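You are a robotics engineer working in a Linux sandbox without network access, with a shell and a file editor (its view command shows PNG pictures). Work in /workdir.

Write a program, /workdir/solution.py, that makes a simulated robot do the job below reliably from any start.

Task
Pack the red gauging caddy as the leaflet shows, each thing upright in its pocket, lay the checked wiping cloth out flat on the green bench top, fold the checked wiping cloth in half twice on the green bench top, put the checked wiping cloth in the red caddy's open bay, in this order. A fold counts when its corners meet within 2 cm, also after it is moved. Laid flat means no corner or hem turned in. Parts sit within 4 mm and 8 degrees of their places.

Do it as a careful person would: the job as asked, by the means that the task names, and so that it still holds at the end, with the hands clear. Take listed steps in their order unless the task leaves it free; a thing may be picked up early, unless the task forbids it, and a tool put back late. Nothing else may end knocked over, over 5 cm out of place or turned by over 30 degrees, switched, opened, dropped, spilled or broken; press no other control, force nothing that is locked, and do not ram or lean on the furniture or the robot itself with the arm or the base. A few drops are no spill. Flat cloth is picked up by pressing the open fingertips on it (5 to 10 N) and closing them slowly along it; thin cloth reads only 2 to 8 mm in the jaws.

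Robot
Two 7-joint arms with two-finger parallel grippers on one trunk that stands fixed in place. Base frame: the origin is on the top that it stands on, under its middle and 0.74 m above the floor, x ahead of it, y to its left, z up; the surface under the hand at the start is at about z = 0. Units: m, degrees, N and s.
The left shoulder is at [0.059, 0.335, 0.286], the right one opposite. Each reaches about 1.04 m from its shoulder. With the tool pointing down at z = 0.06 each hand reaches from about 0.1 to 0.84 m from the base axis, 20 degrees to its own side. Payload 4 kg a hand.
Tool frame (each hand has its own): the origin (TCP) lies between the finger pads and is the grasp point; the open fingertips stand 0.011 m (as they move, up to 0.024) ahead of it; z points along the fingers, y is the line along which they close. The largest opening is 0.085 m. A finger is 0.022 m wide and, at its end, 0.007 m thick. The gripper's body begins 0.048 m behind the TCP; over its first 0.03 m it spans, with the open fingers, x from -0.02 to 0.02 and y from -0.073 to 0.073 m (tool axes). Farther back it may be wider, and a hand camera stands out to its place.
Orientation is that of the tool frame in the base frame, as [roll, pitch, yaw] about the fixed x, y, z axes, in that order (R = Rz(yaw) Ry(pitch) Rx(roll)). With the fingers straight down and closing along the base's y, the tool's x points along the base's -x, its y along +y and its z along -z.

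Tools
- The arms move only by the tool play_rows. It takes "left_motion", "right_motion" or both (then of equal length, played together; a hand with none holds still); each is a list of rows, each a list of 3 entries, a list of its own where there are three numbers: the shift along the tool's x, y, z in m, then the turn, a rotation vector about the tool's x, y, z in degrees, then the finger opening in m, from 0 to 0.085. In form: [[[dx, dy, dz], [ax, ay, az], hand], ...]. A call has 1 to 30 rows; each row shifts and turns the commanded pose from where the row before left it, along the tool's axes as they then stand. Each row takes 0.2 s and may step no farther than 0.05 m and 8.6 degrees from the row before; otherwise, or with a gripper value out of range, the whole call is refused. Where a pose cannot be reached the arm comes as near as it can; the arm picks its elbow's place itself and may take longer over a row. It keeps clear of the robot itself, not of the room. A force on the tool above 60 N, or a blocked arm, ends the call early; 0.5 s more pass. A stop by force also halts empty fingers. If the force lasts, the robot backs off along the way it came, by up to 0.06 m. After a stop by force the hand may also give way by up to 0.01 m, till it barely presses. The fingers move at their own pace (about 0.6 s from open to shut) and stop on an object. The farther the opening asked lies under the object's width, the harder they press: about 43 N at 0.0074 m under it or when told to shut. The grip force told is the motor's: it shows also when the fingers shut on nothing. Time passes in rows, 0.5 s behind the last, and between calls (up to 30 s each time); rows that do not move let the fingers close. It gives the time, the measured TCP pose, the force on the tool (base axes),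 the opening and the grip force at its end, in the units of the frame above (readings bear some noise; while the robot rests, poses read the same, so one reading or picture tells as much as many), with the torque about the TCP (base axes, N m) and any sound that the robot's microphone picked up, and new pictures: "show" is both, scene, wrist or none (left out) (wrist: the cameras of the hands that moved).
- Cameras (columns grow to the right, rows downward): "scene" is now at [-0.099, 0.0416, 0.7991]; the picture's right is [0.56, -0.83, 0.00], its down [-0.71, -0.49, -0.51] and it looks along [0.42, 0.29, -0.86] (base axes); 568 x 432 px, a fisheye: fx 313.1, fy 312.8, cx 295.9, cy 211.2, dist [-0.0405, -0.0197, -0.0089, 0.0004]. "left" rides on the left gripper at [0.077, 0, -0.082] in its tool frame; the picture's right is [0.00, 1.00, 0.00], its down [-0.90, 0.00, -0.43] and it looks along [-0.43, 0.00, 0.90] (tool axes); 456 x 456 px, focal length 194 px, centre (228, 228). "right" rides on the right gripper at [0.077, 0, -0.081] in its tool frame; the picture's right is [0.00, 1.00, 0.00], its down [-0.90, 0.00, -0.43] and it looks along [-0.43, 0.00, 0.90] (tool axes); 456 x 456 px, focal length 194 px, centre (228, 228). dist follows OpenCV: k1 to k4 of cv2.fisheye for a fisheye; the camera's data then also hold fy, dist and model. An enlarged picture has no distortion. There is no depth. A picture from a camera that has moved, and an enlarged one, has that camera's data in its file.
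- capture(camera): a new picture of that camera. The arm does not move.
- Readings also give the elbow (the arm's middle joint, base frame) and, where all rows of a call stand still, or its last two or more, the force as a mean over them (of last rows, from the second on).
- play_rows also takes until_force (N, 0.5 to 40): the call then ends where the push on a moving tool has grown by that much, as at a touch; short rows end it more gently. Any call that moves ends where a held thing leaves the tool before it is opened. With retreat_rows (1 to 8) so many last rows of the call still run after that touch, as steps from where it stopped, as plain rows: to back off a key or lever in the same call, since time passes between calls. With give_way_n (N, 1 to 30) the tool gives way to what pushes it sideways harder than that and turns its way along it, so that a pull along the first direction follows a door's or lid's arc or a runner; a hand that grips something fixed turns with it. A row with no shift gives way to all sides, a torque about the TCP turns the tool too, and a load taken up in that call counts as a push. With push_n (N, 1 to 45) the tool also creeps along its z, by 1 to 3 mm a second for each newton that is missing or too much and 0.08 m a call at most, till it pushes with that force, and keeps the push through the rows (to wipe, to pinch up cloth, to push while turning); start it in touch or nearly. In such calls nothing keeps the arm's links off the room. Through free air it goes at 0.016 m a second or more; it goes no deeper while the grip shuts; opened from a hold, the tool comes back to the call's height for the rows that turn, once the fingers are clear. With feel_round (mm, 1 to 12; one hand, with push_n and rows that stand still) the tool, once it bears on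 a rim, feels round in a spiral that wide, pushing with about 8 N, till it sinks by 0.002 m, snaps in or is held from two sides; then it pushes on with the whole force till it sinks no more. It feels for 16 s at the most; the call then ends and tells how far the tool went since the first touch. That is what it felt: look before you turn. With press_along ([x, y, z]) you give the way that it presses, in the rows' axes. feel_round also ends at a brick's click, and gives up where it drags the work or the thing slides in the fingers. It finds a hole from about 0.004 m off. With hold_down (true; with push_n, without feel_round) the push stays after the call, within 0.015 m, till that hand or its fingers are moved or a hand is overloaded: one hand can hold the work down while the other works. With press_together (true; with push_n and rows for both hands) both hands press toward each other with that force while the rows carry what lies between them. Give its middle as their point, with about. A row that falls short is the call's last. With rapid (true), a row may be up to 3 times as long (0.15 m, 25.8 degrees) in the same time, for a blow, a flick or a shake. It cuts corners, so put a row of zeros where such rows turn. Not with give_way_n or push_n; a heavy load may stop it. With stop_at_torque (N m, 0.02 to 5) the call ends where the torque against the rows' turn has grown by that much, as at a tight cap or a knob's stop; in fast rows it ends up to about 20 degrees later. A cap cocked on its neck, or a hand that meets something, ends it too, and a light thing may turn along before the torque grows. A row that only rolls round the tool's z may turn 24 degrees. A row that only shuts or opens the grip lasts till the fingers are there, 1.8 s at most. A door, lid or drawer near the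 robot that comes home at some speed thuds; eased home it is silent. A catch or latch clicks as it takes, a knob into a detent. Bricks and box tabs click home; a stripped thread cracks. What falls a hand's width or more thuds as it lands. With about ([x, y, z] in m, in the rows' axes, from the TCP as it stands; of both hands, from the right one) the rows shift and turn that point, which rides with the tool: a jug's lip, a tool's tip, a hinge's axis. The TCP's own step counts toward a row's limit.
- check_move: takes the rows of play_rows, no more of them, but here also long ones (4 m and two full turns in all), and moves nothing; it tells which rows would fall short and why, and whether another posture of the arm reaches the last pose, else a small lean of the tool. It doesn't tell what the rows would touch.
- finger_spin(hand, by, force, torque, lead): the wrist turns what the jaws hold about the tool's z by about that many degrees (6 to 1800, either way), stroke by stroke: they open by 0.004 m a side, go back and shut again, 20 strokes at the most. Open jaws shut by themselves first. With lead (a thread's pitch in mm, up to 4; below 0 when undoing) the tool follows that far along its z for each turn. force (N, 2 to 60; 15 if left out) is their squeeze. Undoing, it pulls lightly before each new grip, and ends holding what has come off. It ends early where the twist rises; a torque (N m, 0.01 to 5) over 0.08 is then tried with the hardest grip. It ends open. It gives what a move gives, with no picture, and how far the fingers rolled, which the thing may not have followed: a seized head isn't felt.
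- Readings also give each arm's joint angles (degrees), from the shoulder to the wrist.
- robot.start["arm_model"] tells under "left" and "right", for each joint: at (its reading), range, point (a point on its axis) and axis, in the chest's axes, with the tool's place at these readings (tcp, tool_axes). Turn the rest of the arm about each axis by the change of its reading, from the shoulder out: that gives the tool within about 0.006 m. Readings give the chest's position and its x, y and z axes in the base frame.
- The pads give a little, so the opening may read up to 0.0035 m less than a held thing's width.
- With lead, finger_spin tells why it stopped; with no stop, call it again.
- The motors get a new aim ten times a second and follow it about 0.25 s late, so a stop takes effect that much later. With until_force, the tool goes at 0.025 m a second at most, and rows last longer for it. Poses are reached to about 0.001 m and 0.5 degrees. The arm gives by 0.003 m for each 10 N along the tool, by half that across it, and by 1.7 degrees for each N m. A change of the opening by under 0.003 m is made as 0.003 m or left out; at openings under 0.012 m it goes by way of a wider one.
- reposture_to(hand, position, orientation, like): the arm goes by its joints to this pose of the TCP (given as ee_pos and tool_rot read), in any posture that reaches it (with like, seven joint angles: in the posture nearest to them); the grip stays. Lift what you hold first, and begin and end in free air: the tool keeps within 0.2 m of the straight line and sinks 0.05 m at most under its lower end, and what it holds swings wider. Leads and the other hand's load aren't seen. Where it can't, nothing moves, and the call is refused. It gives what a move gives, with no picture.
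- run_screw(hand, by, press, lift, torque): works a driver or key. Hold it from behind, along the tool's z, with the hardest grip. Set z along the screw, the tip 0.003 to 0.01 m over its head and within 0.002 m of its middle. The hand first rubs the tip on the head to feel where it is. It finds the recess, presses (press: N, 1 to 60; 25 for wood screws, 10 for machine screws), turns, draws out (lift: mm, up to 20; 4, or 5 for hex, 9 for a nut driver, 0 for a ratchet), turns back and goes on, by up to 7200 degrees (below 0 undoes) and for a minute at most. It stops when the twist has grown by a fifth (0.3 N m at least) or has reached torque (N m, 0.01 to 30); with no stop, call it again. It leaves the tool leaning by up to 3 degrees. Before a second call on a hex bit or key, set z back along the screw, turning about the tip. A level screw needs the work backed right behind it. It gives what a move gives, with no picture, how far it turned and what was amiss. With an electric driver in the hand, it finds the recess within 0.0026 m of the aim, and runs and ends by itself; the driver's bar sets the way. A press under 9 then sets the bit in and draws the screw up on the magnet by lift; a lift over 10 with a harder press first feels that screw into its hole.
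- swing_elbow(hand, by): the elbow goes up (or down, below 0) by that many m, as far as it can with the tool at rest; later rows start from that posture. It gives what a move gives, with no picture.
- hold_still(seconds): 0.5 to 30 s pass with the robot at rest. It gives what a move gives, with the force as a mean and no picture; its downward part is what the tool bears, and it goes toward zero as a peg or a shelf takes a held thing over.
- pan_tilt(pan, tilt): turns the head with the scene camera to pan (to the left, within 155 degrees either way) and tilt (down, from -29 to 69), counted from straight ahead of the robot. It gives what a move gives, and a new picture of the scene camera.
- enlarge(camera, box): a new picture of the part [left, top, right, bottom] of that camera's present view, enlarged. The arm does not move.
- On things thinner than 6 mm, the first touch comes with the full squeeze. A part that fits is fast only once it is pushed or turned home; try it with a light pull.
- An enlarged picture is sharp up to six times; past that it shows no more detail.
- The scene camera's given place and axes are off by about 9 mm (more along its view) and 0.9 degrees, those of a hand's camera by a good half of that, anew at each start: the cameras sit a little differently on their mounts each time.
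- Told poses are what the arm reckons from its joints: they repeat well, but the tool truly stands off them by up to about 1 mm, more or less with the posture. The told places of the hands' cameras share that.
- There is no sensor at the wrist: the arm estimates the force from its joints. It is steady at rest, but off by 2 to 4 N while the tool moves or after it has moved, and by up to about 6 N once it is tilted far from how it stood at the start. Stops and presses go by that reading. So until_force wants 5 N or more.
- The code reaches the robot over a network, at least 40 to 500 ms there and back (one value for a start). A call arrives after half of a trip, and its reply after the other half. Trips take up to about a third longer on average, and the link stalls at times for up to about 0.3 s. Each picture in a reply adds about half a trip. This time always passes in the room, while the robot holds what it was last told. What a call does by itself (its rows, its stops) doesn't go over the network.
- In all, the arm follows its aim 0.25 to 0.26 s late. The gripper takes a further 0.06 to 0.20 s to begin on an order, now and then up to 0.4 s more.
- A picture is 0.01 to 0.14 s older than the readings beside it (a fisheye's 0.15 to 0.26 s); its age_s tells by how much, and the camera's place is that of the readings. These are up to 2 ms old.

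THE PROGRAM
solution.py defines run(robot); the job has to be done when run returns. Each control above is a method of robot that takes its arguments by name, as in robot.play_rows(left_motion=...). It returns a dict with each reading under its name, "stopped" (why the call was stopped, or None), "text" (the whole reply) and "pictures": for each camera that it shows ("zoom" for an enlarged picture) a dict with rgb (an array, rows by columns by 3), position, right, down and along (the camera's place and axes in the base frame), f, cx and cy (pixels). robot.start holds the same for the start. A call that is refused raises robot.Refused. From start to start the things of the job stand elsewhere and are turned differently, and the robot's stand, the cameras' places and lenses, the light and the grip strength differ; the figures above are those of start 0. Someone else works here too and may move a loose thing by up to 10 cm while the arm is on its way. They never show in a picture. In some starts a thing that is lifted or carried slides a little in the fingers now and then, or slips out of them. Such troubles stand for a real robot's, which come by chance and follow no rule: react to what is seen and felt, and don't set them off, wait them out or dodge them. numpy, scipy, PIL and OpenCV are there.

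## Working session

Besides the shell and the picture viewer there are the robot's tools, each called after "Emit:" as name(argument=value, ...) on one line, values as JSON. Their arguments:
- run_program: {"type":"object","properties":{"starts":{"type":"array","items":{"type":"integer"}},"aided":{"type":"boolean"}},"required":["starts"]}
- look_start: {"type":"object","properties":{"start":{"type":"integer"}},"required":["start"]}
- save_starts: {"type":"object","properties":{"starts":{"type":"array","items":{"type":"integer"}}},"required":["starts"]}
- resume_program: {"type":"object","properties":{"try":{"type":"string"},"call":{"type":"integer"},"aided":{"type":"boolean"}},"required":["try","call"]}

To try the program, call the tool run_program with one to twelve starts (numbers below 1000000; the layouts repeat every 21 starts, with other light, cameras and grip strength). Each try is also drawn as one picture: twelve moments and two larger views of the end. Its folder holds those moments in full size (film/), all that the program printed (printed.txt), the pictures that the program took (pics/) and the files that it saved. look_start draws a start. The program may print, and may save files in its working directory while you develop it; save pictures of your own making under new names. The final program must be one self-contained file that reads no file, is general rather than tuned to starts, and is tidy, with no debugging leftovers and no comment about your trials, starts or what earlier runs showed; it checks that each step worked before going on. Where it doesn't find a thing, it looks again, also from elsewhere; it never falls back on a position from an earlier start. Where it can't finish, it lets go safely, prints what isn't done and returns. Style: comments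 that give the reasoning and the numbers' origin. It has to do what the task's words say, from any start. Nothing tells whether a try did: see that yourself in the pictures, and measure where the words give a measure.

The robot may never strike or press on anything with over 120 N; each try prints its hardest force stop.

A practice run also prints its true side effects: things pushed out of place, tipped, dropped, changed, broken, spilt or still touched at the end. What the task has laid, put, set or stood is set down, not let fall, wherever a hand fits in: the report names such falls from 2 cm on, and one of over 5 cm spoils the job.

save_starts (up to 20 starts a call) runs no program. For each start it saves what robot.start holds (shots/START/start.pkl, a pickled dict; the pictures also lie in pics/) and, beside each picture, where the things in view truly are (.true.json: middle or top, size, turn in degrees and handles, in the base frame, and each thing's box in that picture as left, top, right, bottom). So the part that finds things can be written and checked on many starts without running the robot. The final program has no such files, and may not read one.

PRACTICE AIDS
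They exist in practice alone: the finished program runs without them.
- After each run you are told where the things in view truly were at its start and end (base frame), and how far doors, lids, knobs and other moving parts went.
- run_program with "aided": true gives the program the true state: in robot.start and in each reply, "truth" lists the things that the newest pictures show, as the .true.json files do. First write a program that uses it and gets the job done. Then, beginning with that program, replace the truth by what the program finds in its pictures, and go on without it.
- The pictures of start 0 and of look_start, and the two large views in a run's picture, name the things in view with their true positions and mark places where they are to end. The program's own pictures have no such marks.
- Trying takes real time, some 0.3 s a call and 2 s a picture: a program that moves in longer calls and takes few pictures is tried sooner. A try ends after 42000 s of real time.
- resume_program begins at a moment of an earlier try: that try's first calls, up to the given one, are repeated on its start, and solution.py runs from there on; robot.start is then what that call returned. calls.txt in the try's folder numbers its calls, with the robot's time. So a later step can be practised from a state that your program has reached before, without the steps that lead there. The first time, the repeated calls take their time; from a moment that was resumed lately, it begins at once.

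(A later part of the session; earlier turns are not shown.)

View /tmp/a.png

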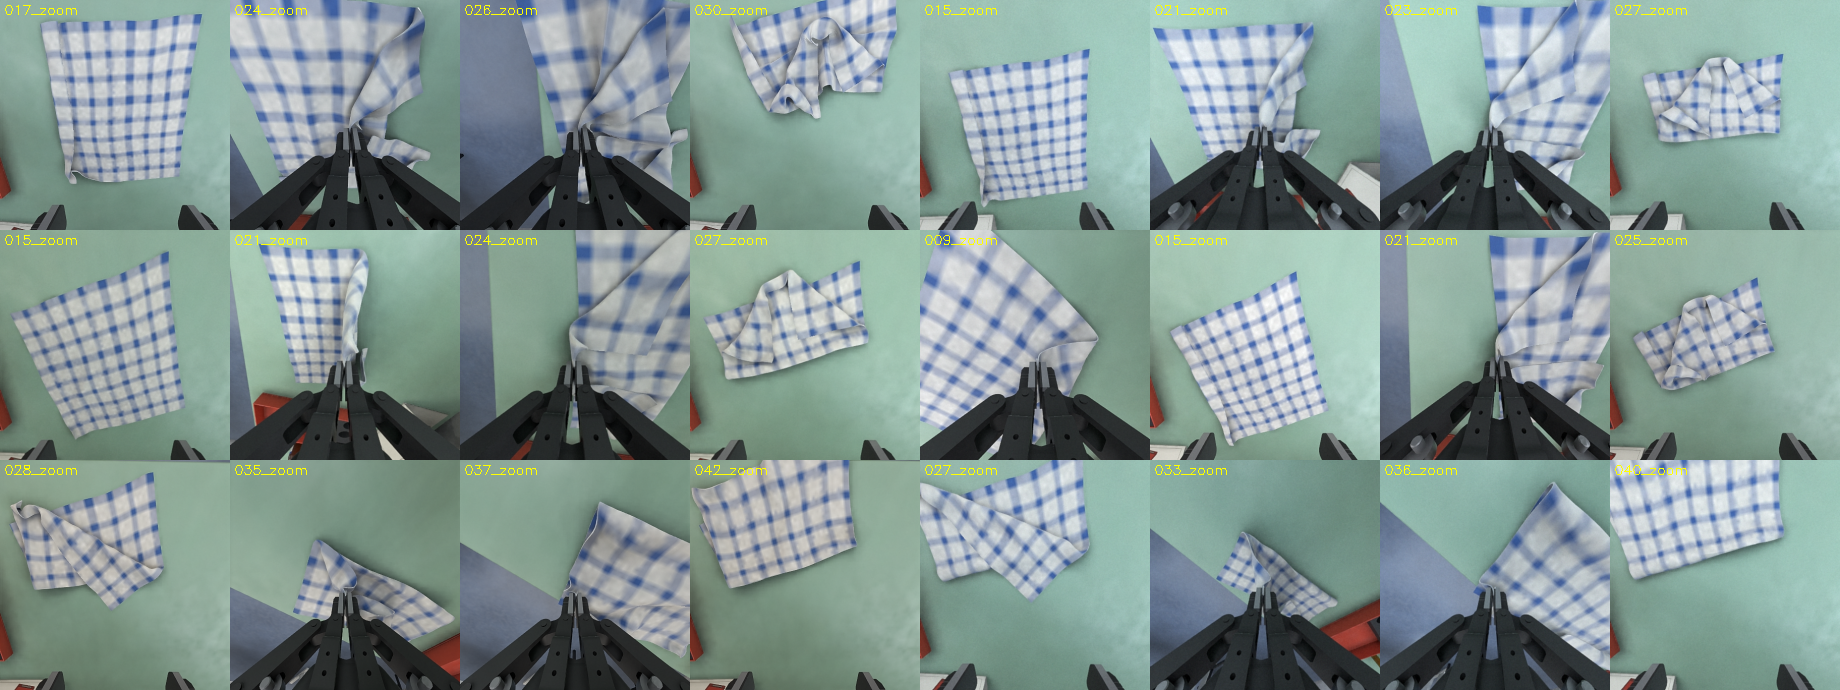

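```bash
cd /workdir && ls && cat lib0.py && cat mk.py && cat e3.py
```

```text
e1.py
e2.py
e3.py
lib0.py
mk.py
mm.py
mont.py
pics
plan.py
runs
shots
solution.py
start0
import numpy as np, time
from scipy.spatial.transform import Rotation as Rot
np.set_printoptions(precision=4,suppress=True,linewidth=200)
LOG=open('log.txt','w')
def log(*a): print(*a,file=LOG,flush=True)
Z=np.array([0,0,1.]); BM=np.array([[1,1,0],[-1,1,0],[0,0,2**.5]])/2**.5
U,V=BM[0],BM[1]
BASE={'left':np.array([0.06,0.33,0]),'right':np.array([0.06,-0.33,0])}
def unit(v): v=np.array(v,float); return v/np.linalg.norm(v)
def flat(v): return np.array([v[0],v[1],0.0])
def az(d): return np.degrees(np.arctan2(d[1],d[0]))
def dirn(a): return np.array([np.cos(np.radians(a)),np.sin(np.radians(a)),0])
def Rm(rpy): return Rot.from_euler('xyz',rpy,degrees=True).as_matrix()
def tip(w): return .024-.057*(.995-np.sqrt(1-(-.1+w/.114)**2))
def ori(psi,lean=(0,0,0)):
    """lean: horizontal vector, degrees, toward which the body leans"""
    return Rot.from_rotvec(np.cross(Z,lean),degrees=True).as_matrix()@Rot.from_euler('z',psi,degrees=True).as_matrix()@np.diag([-1.,1,-1])
def split(R):
    up=-R[:,2]; ax=np.cross(Z,up); s=np.linalg.norm(ax); ang=np.degrees(np.arctan2(s,up[2]))
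    lean=flat(up)/max(s,1e-9)*ang
    R0=Rot.from_rotvec(-np.cross(Z,lean),degrees=True).as_matrix()@R
    return az(-R0[:,0]),lean
def rel(h,p,psi): return (psi-az(p-BASE[h]))%360
class Bot:
    def __init__(s,robot): s.r=robot; s.last=robot.start; s.g={'left':0.085,'right':0.085}; s.t0=time.time()
    def pose(s,h): return np.array(s.last[h+'_ee_pos']),Rm(s.last[h+'_tool_rot'])
    def rows(s,h,way,step=0.045,turn=8.3):
        p,R=s.pose(h); out=[]
        for q,Q,g in way:
            q=np.array(q,float); Q=R if Q is None else Q; g=s.g[h] if g is None else g; s.g[h]=g
            (a,la),(b,lb)=split(R),split(Q)
            da=rel(h,q,b)-rel(h,p,a)+(az(q-BASE[h])-az(p-BASE[h])+180)%360-180
            n=max(1,int(np.ceil(max(np.linalg.norm(q-p)/step,1.03*np.hypot(da,np.linalg.norm(lb-la))/turn))))
            for i in range(1,n+1):
                N=ori(a+da*i/n,la+(lb-la)*i/n)
                out.append([(R.T@(q-p)/n).tolist(),Rot.from_matrix(R.T@N).as_rotvec(degrees=True).tolist(),float(g)]); R=N
            p=q
        return out
    def go(s,h,way,step=0.045,turn=8.3,**k):
        rows=s.rows(h,way,step,turn)
        for i in range(0,len(rows),30):
            kk=dict(k)
            if i+30<len(rows): kk.pop('show',None)
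            s.last=s.r.play_rows(**{h+'_motion':rows[i:i+30]},**kk)
            if s.last['stopped']: (k.get('until_force') or log('STOP',s.last['stopped'])); break
        p,R=s.pose(h)
        if not k.get('until_force') and np.linalg.norm(p-way[-1][0])>0.008: log(h,'SHORT at',p,'err',np.round(p-way[-1][0],4),'q',s.last[h+'_joint angles'])
        return s.last
def cloth(r):
    for t in r.get('truth',[]):
        if 'cloth' in t['name']: return t
def corners(r): return np.array(cloth(r)['own_corners'])
def head(p,d,near=180,h='left'):
    """heading with the closing line along d; near: wished heading relative to the azimuth"""
    c=[az(d)-90,az(d)+90]
    return min(c,key=lambda a:abs(rel(h,p,a)-near))
def say(b,tag):
    t=cloth(b.last); C=np.array(t['own_corners'])@BM.T
    log('%-7s t=%.0f real=%.0f w=%.1f'%(tag,b.last['t'],time.time()-b.t0,b.last['left_grip_width']*1000),' '.join('%d,%d,%d'%tuple(c) for c in np.round(C*1000)),t['lies_open'],t['top_z'])
def shot(b,box=(128,170,328,370)): b.r.enlarge(camera='left',box=list(box))
def pinch(b,p,R,w=0.03,n=6,st=0.004,z0=0.06,pics=False):
    p=flat(p); ax=R[:,2]
    b.go('left',[(p-ax*(z0+0.02),R,w),(p-ax*(tip(w)+0.007),R,w)])
    b.go('left',[(p-ax*(tip(w)-0.006),R,w)],until_force=5.0)
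    z=b.pose('left')[0][2]
    if pics: shot(b)
    ws=list(np.arange(w-st,0.011,-st))+[0]
    r=b.last=b.r.play_rows(left_motion=[[[0,0,0],[0,0,0],w]]*3+[[[0,0,0],[0,0,0],float(x)] for x in ws],push_n=n)
    b.g['left']=0
    if pics: shot(b)
    log('  pinch w %.3f n %d st %.3f touch %.4f end z %.4f F %.1f -> %.1f mm'%(w,n,st,z-tip(w),r['left_ee_pos'][2],r['left_ft_force'][2],r['left_grip_width']*1000),r['stopped'] or '')
    return r['left_grip_width']>0.001
def over(b,c=(0.56,0.62)):
    p=np.array([c[0],c[1],0.27])
    b.go('left',[(p,ori(-45),0.085)])
    b.r.enlarge(camera='left',box=[78,0,378,300]); say(b,'look'); return corners(b.last)
def carry(b,p,q,h,R0,R1,zend=0.006,n=8,w=0.03):
    way=[]
    for i in range(1,n+1):
        a=np.pi*i/n; s=(1-np.cos(a))/2
        R=R0@Rot.from_rotvec(Rot.from_matrix(R0.T@R1).as_rotvec()*i/n).as_matrix()
        way.append((flat(p+(q-p)*s)+Z*(h*np.sin(a)+zend*s+0.002)-R[:,2]*0.024,R,None))
    b.go('left',way[:n//2],step=0.025); say(b,'mid')
    b.go('left',way[n//2:],step=0.025); say(b,'end')
    e=way[-1][0]
    b.go('left',[(e,R1,w),(e-R1[:,2]*0.06,R1,w)],step=0.02); say(b,'let go')
def flap(b,k):
    C=corners(b.last); m=flat(C[1]+C[3])/2; h=flat(C[3]-C[1])/2; n=np.array([-h[1],h[0],0])
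    goal={0:m+n,2:m-n}[k]
    d=unit(flat(goal-C[k])); bis=unit(m-goal); bi=bis-2*(bis@d)*d
    return flat(C[k]),bi,goal,bis,d
def reach_lean(p,extra=0.0):
    """lean toward the base that keeps the wrist within 0.70 m"""
    d=flat(p-BASE['left']); r=np.linalg.norm(d)
    return -d/r*np.degrees(np.arcsin(np.clip((r-0.69+extra)/0.31,0,0.6)))
def stroke(b,p,d,L=0.12,h=0.005):
    R=ori(head(p,d,200)); h+=0.024
    b.go('left',[(p+Z*0.07,R,0),(p+Z*h,R,0)]); b.go('left',[(p+Z*h+d*L,R,0),(p+Z*0.07+d*(L+0.01),R,0)],step=0.015); say(b,'stroke')
def open_flaps(b):
    for i in range(3):
        c,bi,goal,bis,d=flap(b,0); L=np.linalg.norm(goal-c)
        if L<0.04: break
        stroke(b,c+bi*0.02+d*max(0,L/2-0.065),d)
    for a,c2,th,w in[(12,14,90,32),(14,14,45,36),(12,12,0,30),(8,18,90,30),(12,12,90,30)]:
        C=corners(b.last); c=flat(C[2]); e1=unit(flat(C[1]-C[2])); e2=np.cross(Z,e1)
        _,bi,goal,bis,dd=flap(b,2)
        p=c+e1*a/1000+e2*c2/1000; d=e1*np.cos(np.radians(th))+e2*np.sin(np.radians(th))
        R=ori(head(p,d,200)); pinch(b,p,R,w/1000,6,0.009,z0=0.04); C1=corners(b.last)
        b.go('left',[(p+Z*0.075+dd*0.015,R,0)],step=0.02); C2=corners(b.last); shot(b,(60,60,396,396))
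        mv=np.linalg.norm(C2[3]-C1[3])
        log('TRY',(a,c2,th,w),'lifted w %.1f corner z %.0f; c3 moved %.0f'%(b.last['left_grip_width']*1000,C2[2,2]*1000,mv*1000))
        if C2[2,2]>0.02 and mv<0.006:
            q=goal+bis*0.012
            b.go('left',[((p+q)/2+Z*0.085,R,0),(q-dd*0.04+Z*0.06,R,0),(q+Z*0.034,R,0)],step=0.02); say(b,'end')
            b.go('left',[(q+Z*0.034,R,0.04),(q+Z*0.08,R,0.04)],step=0.02); say(b,'let go'); return
        b.go('left',[(p+Z*0.03,R,0),(p+Z*0.03,R,0.04),(p+Z*0.06,R,0.04)],step=0.02)
def gaps(b,tag):
    C=corners(b.last); log(tag,'gaps',{(i,j):int(np.linalg.norm(C[i]-C[j])*1000) for i in range(4) for j in range(i) if np.linalg.norm(C[i]-C[j])<0.15})
def arc(b,p,q,h,psi,l1=None,n=8,step=0.025,zend=0.008,rapid=False,w=0.03):
    way=[]
    for i in range(1,n+1):
        a=np.pi*i/n; s=(1-np.cos(a))/2; t=flat(p+(q-p)*s)
        R=ori(psi,reach_lean(t)+(0 if l1 is None else l1*s))
        way.append((t+Z*(h*np.sin(a)**0.7+zend*s+0.002)-R[:,2]*0.024,R,None))
    if rapid: b.go('left',way,step=0.15,turn=25,rapid=True)
    else:
        b.go('left',way[:n//2],step=step); say(b,'mid'); shot(b,(0,0,456,456))
        b.go('left',way[n//2:],step=step)
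    say(b,'end'); shot(b,(0,0,456,456))
    e,R1,_=way[-1]
    b.go('left',[(e,R1,w),(e-R1[:,2]*0.06,R1,w)],step=0.02); say(b,'let go')
# mk.py exp.py start...  -> solution.py = lib0 + VAR table + exp
import sys,pickle
tab={}
for i,s in enumerate(sys.argv[2:]):
    d=pickle.load(open(f'shots/{s}/start.pkl','rb')); tab[d['left_ee_pos'][1]]=i
open('solution.py','w').write(open('lib0.py').read()+'\nVAR=%r\ndef variant(robot): return VAR[min(VAR,key=lambda k:abs(k-robot.start["left_ee_pos"][1]))]\n'%tab+open(sys.argv[1]).read())
print(tab)
def run(robot):
    b=Bot(robot); v=variant(robot); say(b,'start')
    open_flaps(b); C=over(b)
    # fold right edge (2,3) onto left edge (1,0)
    a=flat(C[2]+C[3])/2; c=flat(C[0]+C[1])/2; d=unit(c-a)
    if v in(0,1,2,3):
        p=a+d*0.016; psi=head(p,d,180); pinch(b,p,ori(psi,reach_lean(p)),0.04,6,0.009,z0=0.04)
        arc(b,p,c-d*0.012,[0.025,0.06,0.12,0.12][v],psi,rapid=v==3,n=4 if v==3 else 8); gaps(b,'F1'); over(b)
    else:
        for k,j,o in((2,1,3),(3,0,2)):
            C=corners(b.last); e=unit(flat(C[o]-C[k])); 
            if k==2: n=d
            else: n=np.cross(Z,e)*np.sign(np.cross(Z,e)@d)
            p=flat(C[k])+e*0.013+n*0.014; psi=head(p,n,180)
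            pinch(b,p,ori(psi,reach_lean(p)),0.034,6,0.009,z0=0.04)
            e=unit(flat(C[0]-C[1]))*(1 if k==2 else -1)
            arc(b,p,flat(C[j])+e*0.013-d*0.01,[0.04,0.12][v-4],psi); gaps(b,'F1')
            over(b)
```

View /workdir/start0/pics/000_scene.png

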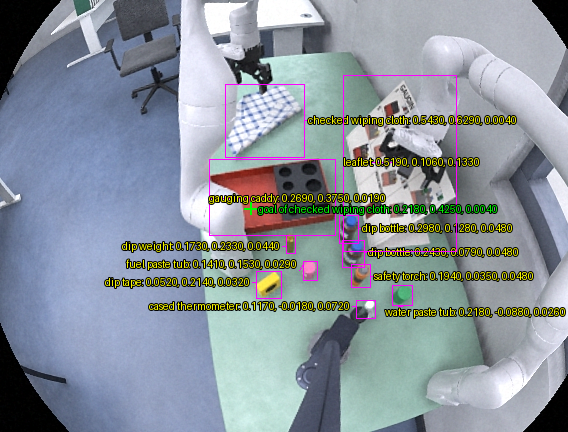

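```bash
cd /workdir && cat shots/0/pics/000_scene.true.json | python3 -c "
import json,sys
d=json.load(sys.stdin)
for t in (d if isinstance(d,list) else d.get('things',d)): print(t)
"; ls runs | tail -20; cat runs/009_start*/log.txt | cut -c1-150 | tail -70
```

```text
{'name': 'dip bottle', 'centre': [0.298, 0.128, 0.048], 'size': [0.046, 0.046, 0.095], 'yaw': -137.0, 'tilt': 0, 'foot_top_z': [0.0, 0.095], 'box': [339, 215, 358, 243]}
{'name': 'dip bottle', 'centre': [0.243, 0.079, 0.048], 'size': [0.046, 0.046, 0.095], 'yaw': -117.0, 'tilt': 0, 'foot_top_z': [0.0, 0.095], 'box': [342, 240, 364, 267]}
{'name': 'dip tape', 'centre': [0.052, 0.214, 0.032], 'size': [0.024, 0.06, 0.064], 'yaw': -108.0, 'tilt': 0, 'foot_top_z': [0.0, 0.064], 'box': [256, 271, 281, 298]}
{'name': 'water paste tub', 'centre': [0.218, -0.088, 0.026], 'size': [0.039, 0.039, 0.052], 'yaw': 87.0, 'tilt': 0, 'foot_top_z': [0.0, 0.052], 'box': [392, 285, 412, 305]}
{'name': 'fuel paste tub', 'centre': [0.141, 0.153, 0.029], 'size': [0.033, 0.033, 0.058], 'yaw': -145.0, 'tilt': 0, 'foot_top_z': [0.0, 0.058], 'box': [303, 261, 317, 280]}
{'name': 'dip weight', 'centre': [0.173, 0.233, 0.044], 'size': [0.022, 0.022, 0.088], 'yaw': -79.0, 'tilt': 0, 'foot_top_z': [0.0, 0.088], 'box': [286, 235, 295, 253]}
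{'name': 'safety torch', 'centre': [0.194, 0.035, 0.048], 'size': [0.032, 0.032, 0.096], 'yaw': 150.0, 'tilt': 0, 'foot_top_z': [0.0, 0.096], 'box': [351, 264, 370, 287]}
{'name': 'cased thermometer', 'centre': [0.117, -0.018, 0.072], 'size': [0.018, 0.018, 0.136], 'yaw': -135.0, 'tilt': 0, 'foot_top_z': [0.004, 0.14], 'box': [356, 300, 375, 318]}
{'name': 'checked wiping cloth', 'centre': [0.543, 0.629, 0.004], 'corners': [[0.657, 0.514, 0.004], [0.751, 0.679, 0.001], [0.438, 0.734, 0.011], [0.331, 0.567, 0.014]], 'top_z': 0.026, 'own_corners': [[0.499, 0.669, 0.002], [0.331, 0.567, 0.014], [0.634, 0.62, 0.002], [0.751, 0.679, 0.001]], 'lies_open': 0.69, 'box': [225, 84, 304, 157]}
{'name': 'green bench top', 'top': [0.403, 0.304, 0.0], 'size': [1.48, 0.7], 'yaw': -135.0}
{'name': "red caddy's open bay", 'top': [0.218, 0.425, 0.004], 'size': [0.194, 0.194], 'yaw': -135.0}
{'name': 'leaflet', 'centre': [0.519, 0.106, 0.133], 'size': [0.42, 0.193, 0.265], 'yaw': -142.0, 'tilt': 0, 'foot_top_z': [0.0, 0.265], 'box': [343, 75, 456, 251]}
{'name': 'gauging caddy', 'centre': [0.269, 0.375, 0.019], 'size': [0.202, 0.344, 0.038], 'yaw': -135.0, 'tilt': 0, 'foot_top_z': [0.0, 0.038], 'box': [209, 159, 335, 235]}
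007_start0
007_start1
007_start10
007_start11
007_start15
007_start2
007_start7
007_start8
008_start0
008_start11
008_start15
008_start2
008_start7
008_start8
009_start0
009_start1
009_start11
009_start15
009_start17
009_start8
look    t=29 real=206 w=85.3 904,287,1 667,220,4 727,-88,23 992,-8,1 0.89 0.023
  pinch w 0.034 n 6 st 0.009 touch 0.0020 end z 0.0260 F 6.5 -> 2.3 mm 
mid     t=40 real=287 w=2.3 898,274,1 660,204,5 698,70,51 914,-35,2 0.67 0.058
end     t=43 real=319 w=2.3 898,274,1 663,206,2 672,211,16 827,28,2 0.48 0.029
let go  t=45 real=338 w=30.4 898,274,1 663,206,2 673,226,23 827,28,2 0.49 0.03
F1 gaps {(2, 1): 31}
look    t=47 real=348 w=84.7 898,274,1 663,206,2 673,226,23 827,28,2 0.49 0.03
  pinch w 0.034 n 6 st 0.009 touch 0.0017 end z 0.0255 F 7.0 -> 2.3 mm 
mid     t=64 real=461 w=2.3 899,274,1 663,206,2 673,226,23 865,145,41 0.42 0.056
end     t=66 real=487 w=2.3 898,293,1 661,207,3 653,247,1 896,252,10 0.45 0.031
let go  t=68 real=506 w=30.4 897,293,1 661,207,3 651,247,1 903,309,16 0.49 0.028
F1 gaps {(2, 1): 40, (3, 0): 23}
look    t=73 real=519 w=85.3 897,293,1 661,207,3 651,247,1 904,310,16 0.49 0.028
start   t=0 real=0 w=85.1 824,103,2 633,151,14 885,-26,2 1009,-67,1 0.69 0.026
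stroke  t=8 real=46 w=0.0 950,251,1 651,177,8 896,-5,2 1018,-50,1 0.78 0.021
  pinch w 0.032 n 6 st 0.009 touch 0.0024 end z 0.0261 F 6.1 -> 1.6 mm 
TRY (12, 14, 90, 32) lifted w 1.6 corner z 41; c3 moved 1
end     t=18 real=132 w=1.6 943,216,1 699,182,2 734,-113,1 987,-91,1 0.85 0.026
let go  t=20 real=144 w=39.6 943,216,1 699,182,2 703,-130,32 987,-91,1 0.88 0.034
look    t=24 real=160 w=85.1 943,216,1 699,182,2 704,-130,33 987,-91,1 0.88 0.034
  pinch w 0.040 n 6 st 0.009 touch 0.0008 end z 0.0251 F 6.1 -> 5.3 mm 
mid     t=38 real=278 w=2.3 948,205,1 701,173,4 804,-76,1 892,-23,1 0.61 0.076
end     t=41 real=303 w=2.3 950,210,1 701,176,4 808,57,20 885,93,4 0.41 0.035
let go  t=42 real=317 w=30.4 950,210,1 701,176,4 808,56,20 885,94,4 0.41 0.035
F1 gaps {(3, 0): 133, (3, 2): 86}
look    t=45 real=325 w=85.1 950,210,1 701,176,4 808,56,20 885,94,4 0.41 0.035
start   t=0 real=0 w=85.3 825,110,2 630,132,14 904,-10,2 1032,-35,1 0.7 0.026
stroke  t=8 real=50 w=0.0 930,271,4 644,161,9 910,9,2 1037,-21,1 0.78 0.021
  pinch w 0.032 n 6 st 0.009 touch 0.0022 end z 0.0259 F 6.5 -> 2.4 mm 
TRY (12, 14, 90, 32) lifted w 2.4 corner z 45; c3 moved 1
end     t=20 real=146 w=2.4 928,242,4 630,153,1 767,-122,9 1013,-54,1 0.93 0.024
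let go  t=22 real=158 w=40.4 928,242,4 629,156,1 727,-139,22 1013,-54,1 0.97 0.022
look    t=25 real=170 w=85.3 928,242,4 629,156,1 727,-139,22 1013,-54,1 0.97 0.022
  pinch w 0.040 n 6 st 0.009 touch 0.0012 end z 0.0249 F 6.8 -> 2.7 mm 
mid     t=41 real=293 w=2.7 930,233,4 632,148,1 812,-4,14 844,37,24 0.58 0.135
end     t=44 real=325 w=2.7 931,233,4 634,150,1 766,64,21 821,107,4 0.43 0.027
let go  t=46 real=346 w=29.6 931,233,4 634,150,1 766,64,21 821,108,4 0.44 0.027
F1 gaps {(3, 2): 72}
look    t=49 real=354 w=85.3 931,233,4 634,150,1 766,64,21 821,108,4 0.44 0.027
start   t=0 real=0 w=85.1 802,141,2 606,161,14 880,23,2 1010,1,1 0.7 0.026
stroke  t=8 real=47 w=0.0 912,311,38 631,219,9 896,66,2 1023,35,1 0.78 0.038
  pinch w 0.032 n 6 st 0.009 touch 0.0028 end z 0.0268 F 5.9 -> 2.0 mm 
TRY (12, 14, 90, 32) lifted w 2.0 corner z 45; c3 moved 4
end     t=18 real=142 w=2.0 917,301,1 619,218,1 748,-61,6 1001,1,1 0.94 0.018
let go  t=19 real=155 w=40.0 917,301,1 619,218,1 711,-83,15 1003,1,1 0.98 0.015
look    t=23 real=166 w=84.8 917,301,1 619,218,1 711,-83,15 1003,1,1 0.98 0.015
  pinch w 0.034 n 6 st 0.009 touch 0.0018 end z 0.0259 F 6.0 -> 2.3 mm 
mid     t=32 real=237 w=2.3 910,288,1 612,200,1 658,67,126 887,-11,1 0.67 0.141
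end     t=35 real=269 w=2.3 911,287,1 612,206,1 618,206,12 827,35,1 0.52 0.026
let go  t=37 real=282 w=30.4 911,287,1 612,206,1 610,231,11 828,35,1 0.53 0.025
F1 gaps {(2, 1): 27}
look    t=39 real=290 w=85.1 911,287,1 612,206,1 610,231,11 828,35,1 0.53 0.025
  pinch w 0.034 n 6 st 0.009 touch 0.0020 end z 0.0260 F 5.8 -> 2.3 mm 
mid     t=50 real=355 w=2.3 912,284,1 612,206,1 619,201,8 871,156,123 0.44 0.137
end     t=52 real=381 w=2.3 916,298,1 614,207,1 634,202,8 910,267,10 0.49 0.028
let go  t=54 real=396 w=30.4 916,298,1 614,207,1 616,268,7 921,322,1 0.57 0.016
F1 gaps {(2, 1): 61, (3, 0): 25}
look    t=58 real=412 w=85.1 916,298,1 614,207,1 616,268,7 921,322,0 0.57 0.016
start   t=0 real=0 w=85.2 805,102,2 607,111,14 890,-13,2 1020,-30,1 0.7 0.026
stroke  t=8 real=44 w=0.0 888,256,1 613,120,10 892,-8,2 1020,-26,1 0.78 0.021
  pinch w 0.032 n 6 st 0.009 touch 0.0025 end z 0.0265 F 6.0 -> 2.4 mm 
TRY (12, 14, 90, 32) lifted w 2.4 corner z 45; c3 moved 1
end     t=18 real=130 w=2.4 887,227,1 658,137,4 760,-151,9 1002,-60,1 0.88 0.022
let go  t=20 real=143 w=40.3 887,227,1 658,137,3 745,-164,23 1003,-59,1 0.89 0.023
look    t=23 real=157 w=85.2 887,227,1 658,137,3 745,-164,23 1003,-59,1 0.89 0.023
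  pinch w 0.040 n 6 st 0.009 touch 0.0013 end z 0.0253 F 5.4 -> 3.1 mm 
end     t=37 real=263 w=2.9 894,221,1 661,128,7 824,49,18 836,99,4 0.41 0.047
let go  t=38 real=280 w=30.0 894,221,1 661,128,7 823,48,18 835,100,4 0.41 0.046
F1 gaps {(3, 0): 134, (3, 2): 54}
look    t=41 real=288 w=85.2 894,221,1 661,128,7 823,48,18 835,100,4 0.41 0.046
```

```bash
cd /workdir && ls runs/004_start9/pics runs/009_start9/ runs/009_start9/pics; cat mm.py plan.py
```

```text
runs/004_start9/pics:
000_left.json
000_left.png
000_right.json
000_right.png
000_scene.json
000_scene.png
002_left.json
002_left.png
003_zoom.json
003_zoom.png
004_left.json
004_left.png
006_zoom.json
006_zoom.png
007_left.json
007_left.png
008_zoom.json
008_zoom.png
009_zoom.json
009_zoom.png
010_zoom.json
010_zoom.png
011_zoom.json
011_zoom.png
012_zoom.json
012_zoom.png
import sys,cv2,numpy as np,glob
# usage: mm.py out cols size files...
out,cols,size=sys.argv[1],int(sys.argv[2]),int(sys.argv[3])
ims=[]
for f in sys.argv[4:]:
    im=cv2.imread(f); s=size/max(im.shape[:2])
    im=cv2.resize(im,None,fx=s,fy=s,interpolation=cv2.INTER_AREA if s<1 else cv2.INTER_CUBIC)
    c=np.zeros((size,size,3),np.uint8); c[:im.shape[0],:im.shape[1]]=im[:size,:size]
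    cv2.putText(c,f.split('/')[-1][:-4],(4,14),0,0.45,(0,255,255),1)
    ims.append(c)
while len(ims)%cols: ims.append(ims[0]*0)
cv2.imwrite(out,np.vstack([np.hstack(ims[i:i+cols]) for i in range(0,len(ims),cols)]))
import json,glob,numpy as np,cv2
# plan view of all layouts
S=sorted(int(p.split('/')[1]) for p in glob.glob('shots/*/start.pkl'))
sc=800
im=np.full((1200,1300,3),255,np.uint8)
def P(x,y): return (int(900-y*sc),int(950-x*sc))
def rect(c,sz,yaw,col,th=1):
    a=np.radians(yaw);u=np.array([np.cos(a),np.sin(a)]);v=np.array([-u[1],u[0]])
    pts=[np.array(c[:2])+i*u*sz[0]/2+j*v*sz[1]/2 for i,j in((1,1),(1,-1),(-1,-1),(-1,1))]
    cv2.polylines(im,[np.array([P(*p) for p in pts])],True,col,th)
for s in S:
    T=json.load(open(f'/workdir/shots/{s}/pics/000_scene.true.json'))
    for t in T['things']:
        n=t['name']
        if 'cloth' in n:
            cv2.polylines(im,[np.array([P(*p[:2]) for p in t['corners']])],True,(255,0,0),1)
        elif 'top' in t: rect(t['top'],t['size'],t['yaw'],(0,160,0),2)
        elif n in('leaflet','gauging caddy','dip tape'): rect(t['centre'],t['size'],t['yaw'],(0,0,200) if n!='leaflet' else (120,120,120))
        else: cv2.circle(im,P(*t['centre'][:2]),int(t['size'][0]/2*sc),(0,0,0),1)
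for p in((0,0),(0.06,0.335),(0.06,-0.335)): cv2.circle(im,P(*p),40,(255,0,255),2)
for g in np.arange(-0.4,1.2,0.2):
    cv2.putText(im,'%.1f'%g,P(g,1.1),0,0.5,(0,0,0));cv2.putText(im,'%.1f'%g,P(-0.28,g),0,0.5,(0,0,0))
cv2.imwrite('/tmp/plan.png',im)ls: cannot access 'runs/009_start9/': No such file or directory
ls: cannot access 'runs/009_start9/pics': No such file or directory
```

```bash
cd /workdir && python3 mm.py /tmp/a.png 3 456 runs/004_start9/pics/004_left.png runs/004_start9/pics/006_zoom.png runs/004_start9/pics/00[89]_zoom.png runs/004_start9/pics/01[01]_zoom.png; ls runs/009_start17/pics runs/009_start15/pics; python3 mm.py /tmp/b.png 4 380 runs/009_start17/pics/*zoom.png
```

```text
runs/009_start15/pics:
000_left.json
000_left.png
000_right.json
000_right.png
000_scene.json
000_scene.png
010_zoom.json
010_zoom.png
015_zoom.json
015_zoom.png
021_zoom.json
021_zoom.png
024_zoom.json
024_zoom.png
027_zoom.json
027_zoom.png

runs/009_start17/pics:
000_left.json
000_left.png
000_right.json
000_right.png
000_scene.json
000_scene.png
009_zoom.json
009_zoom.png
014_zoom.json
014_zoom.png
021_zoom.json
021_zoom.png
023_zoom.json
023_zoom.png
027_zoom.json
027_zoom.png
033_zoom.json
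033_zoom.png
036_zoom.json
036_zoom.png
040_zoom.json
040_zoom.png
```

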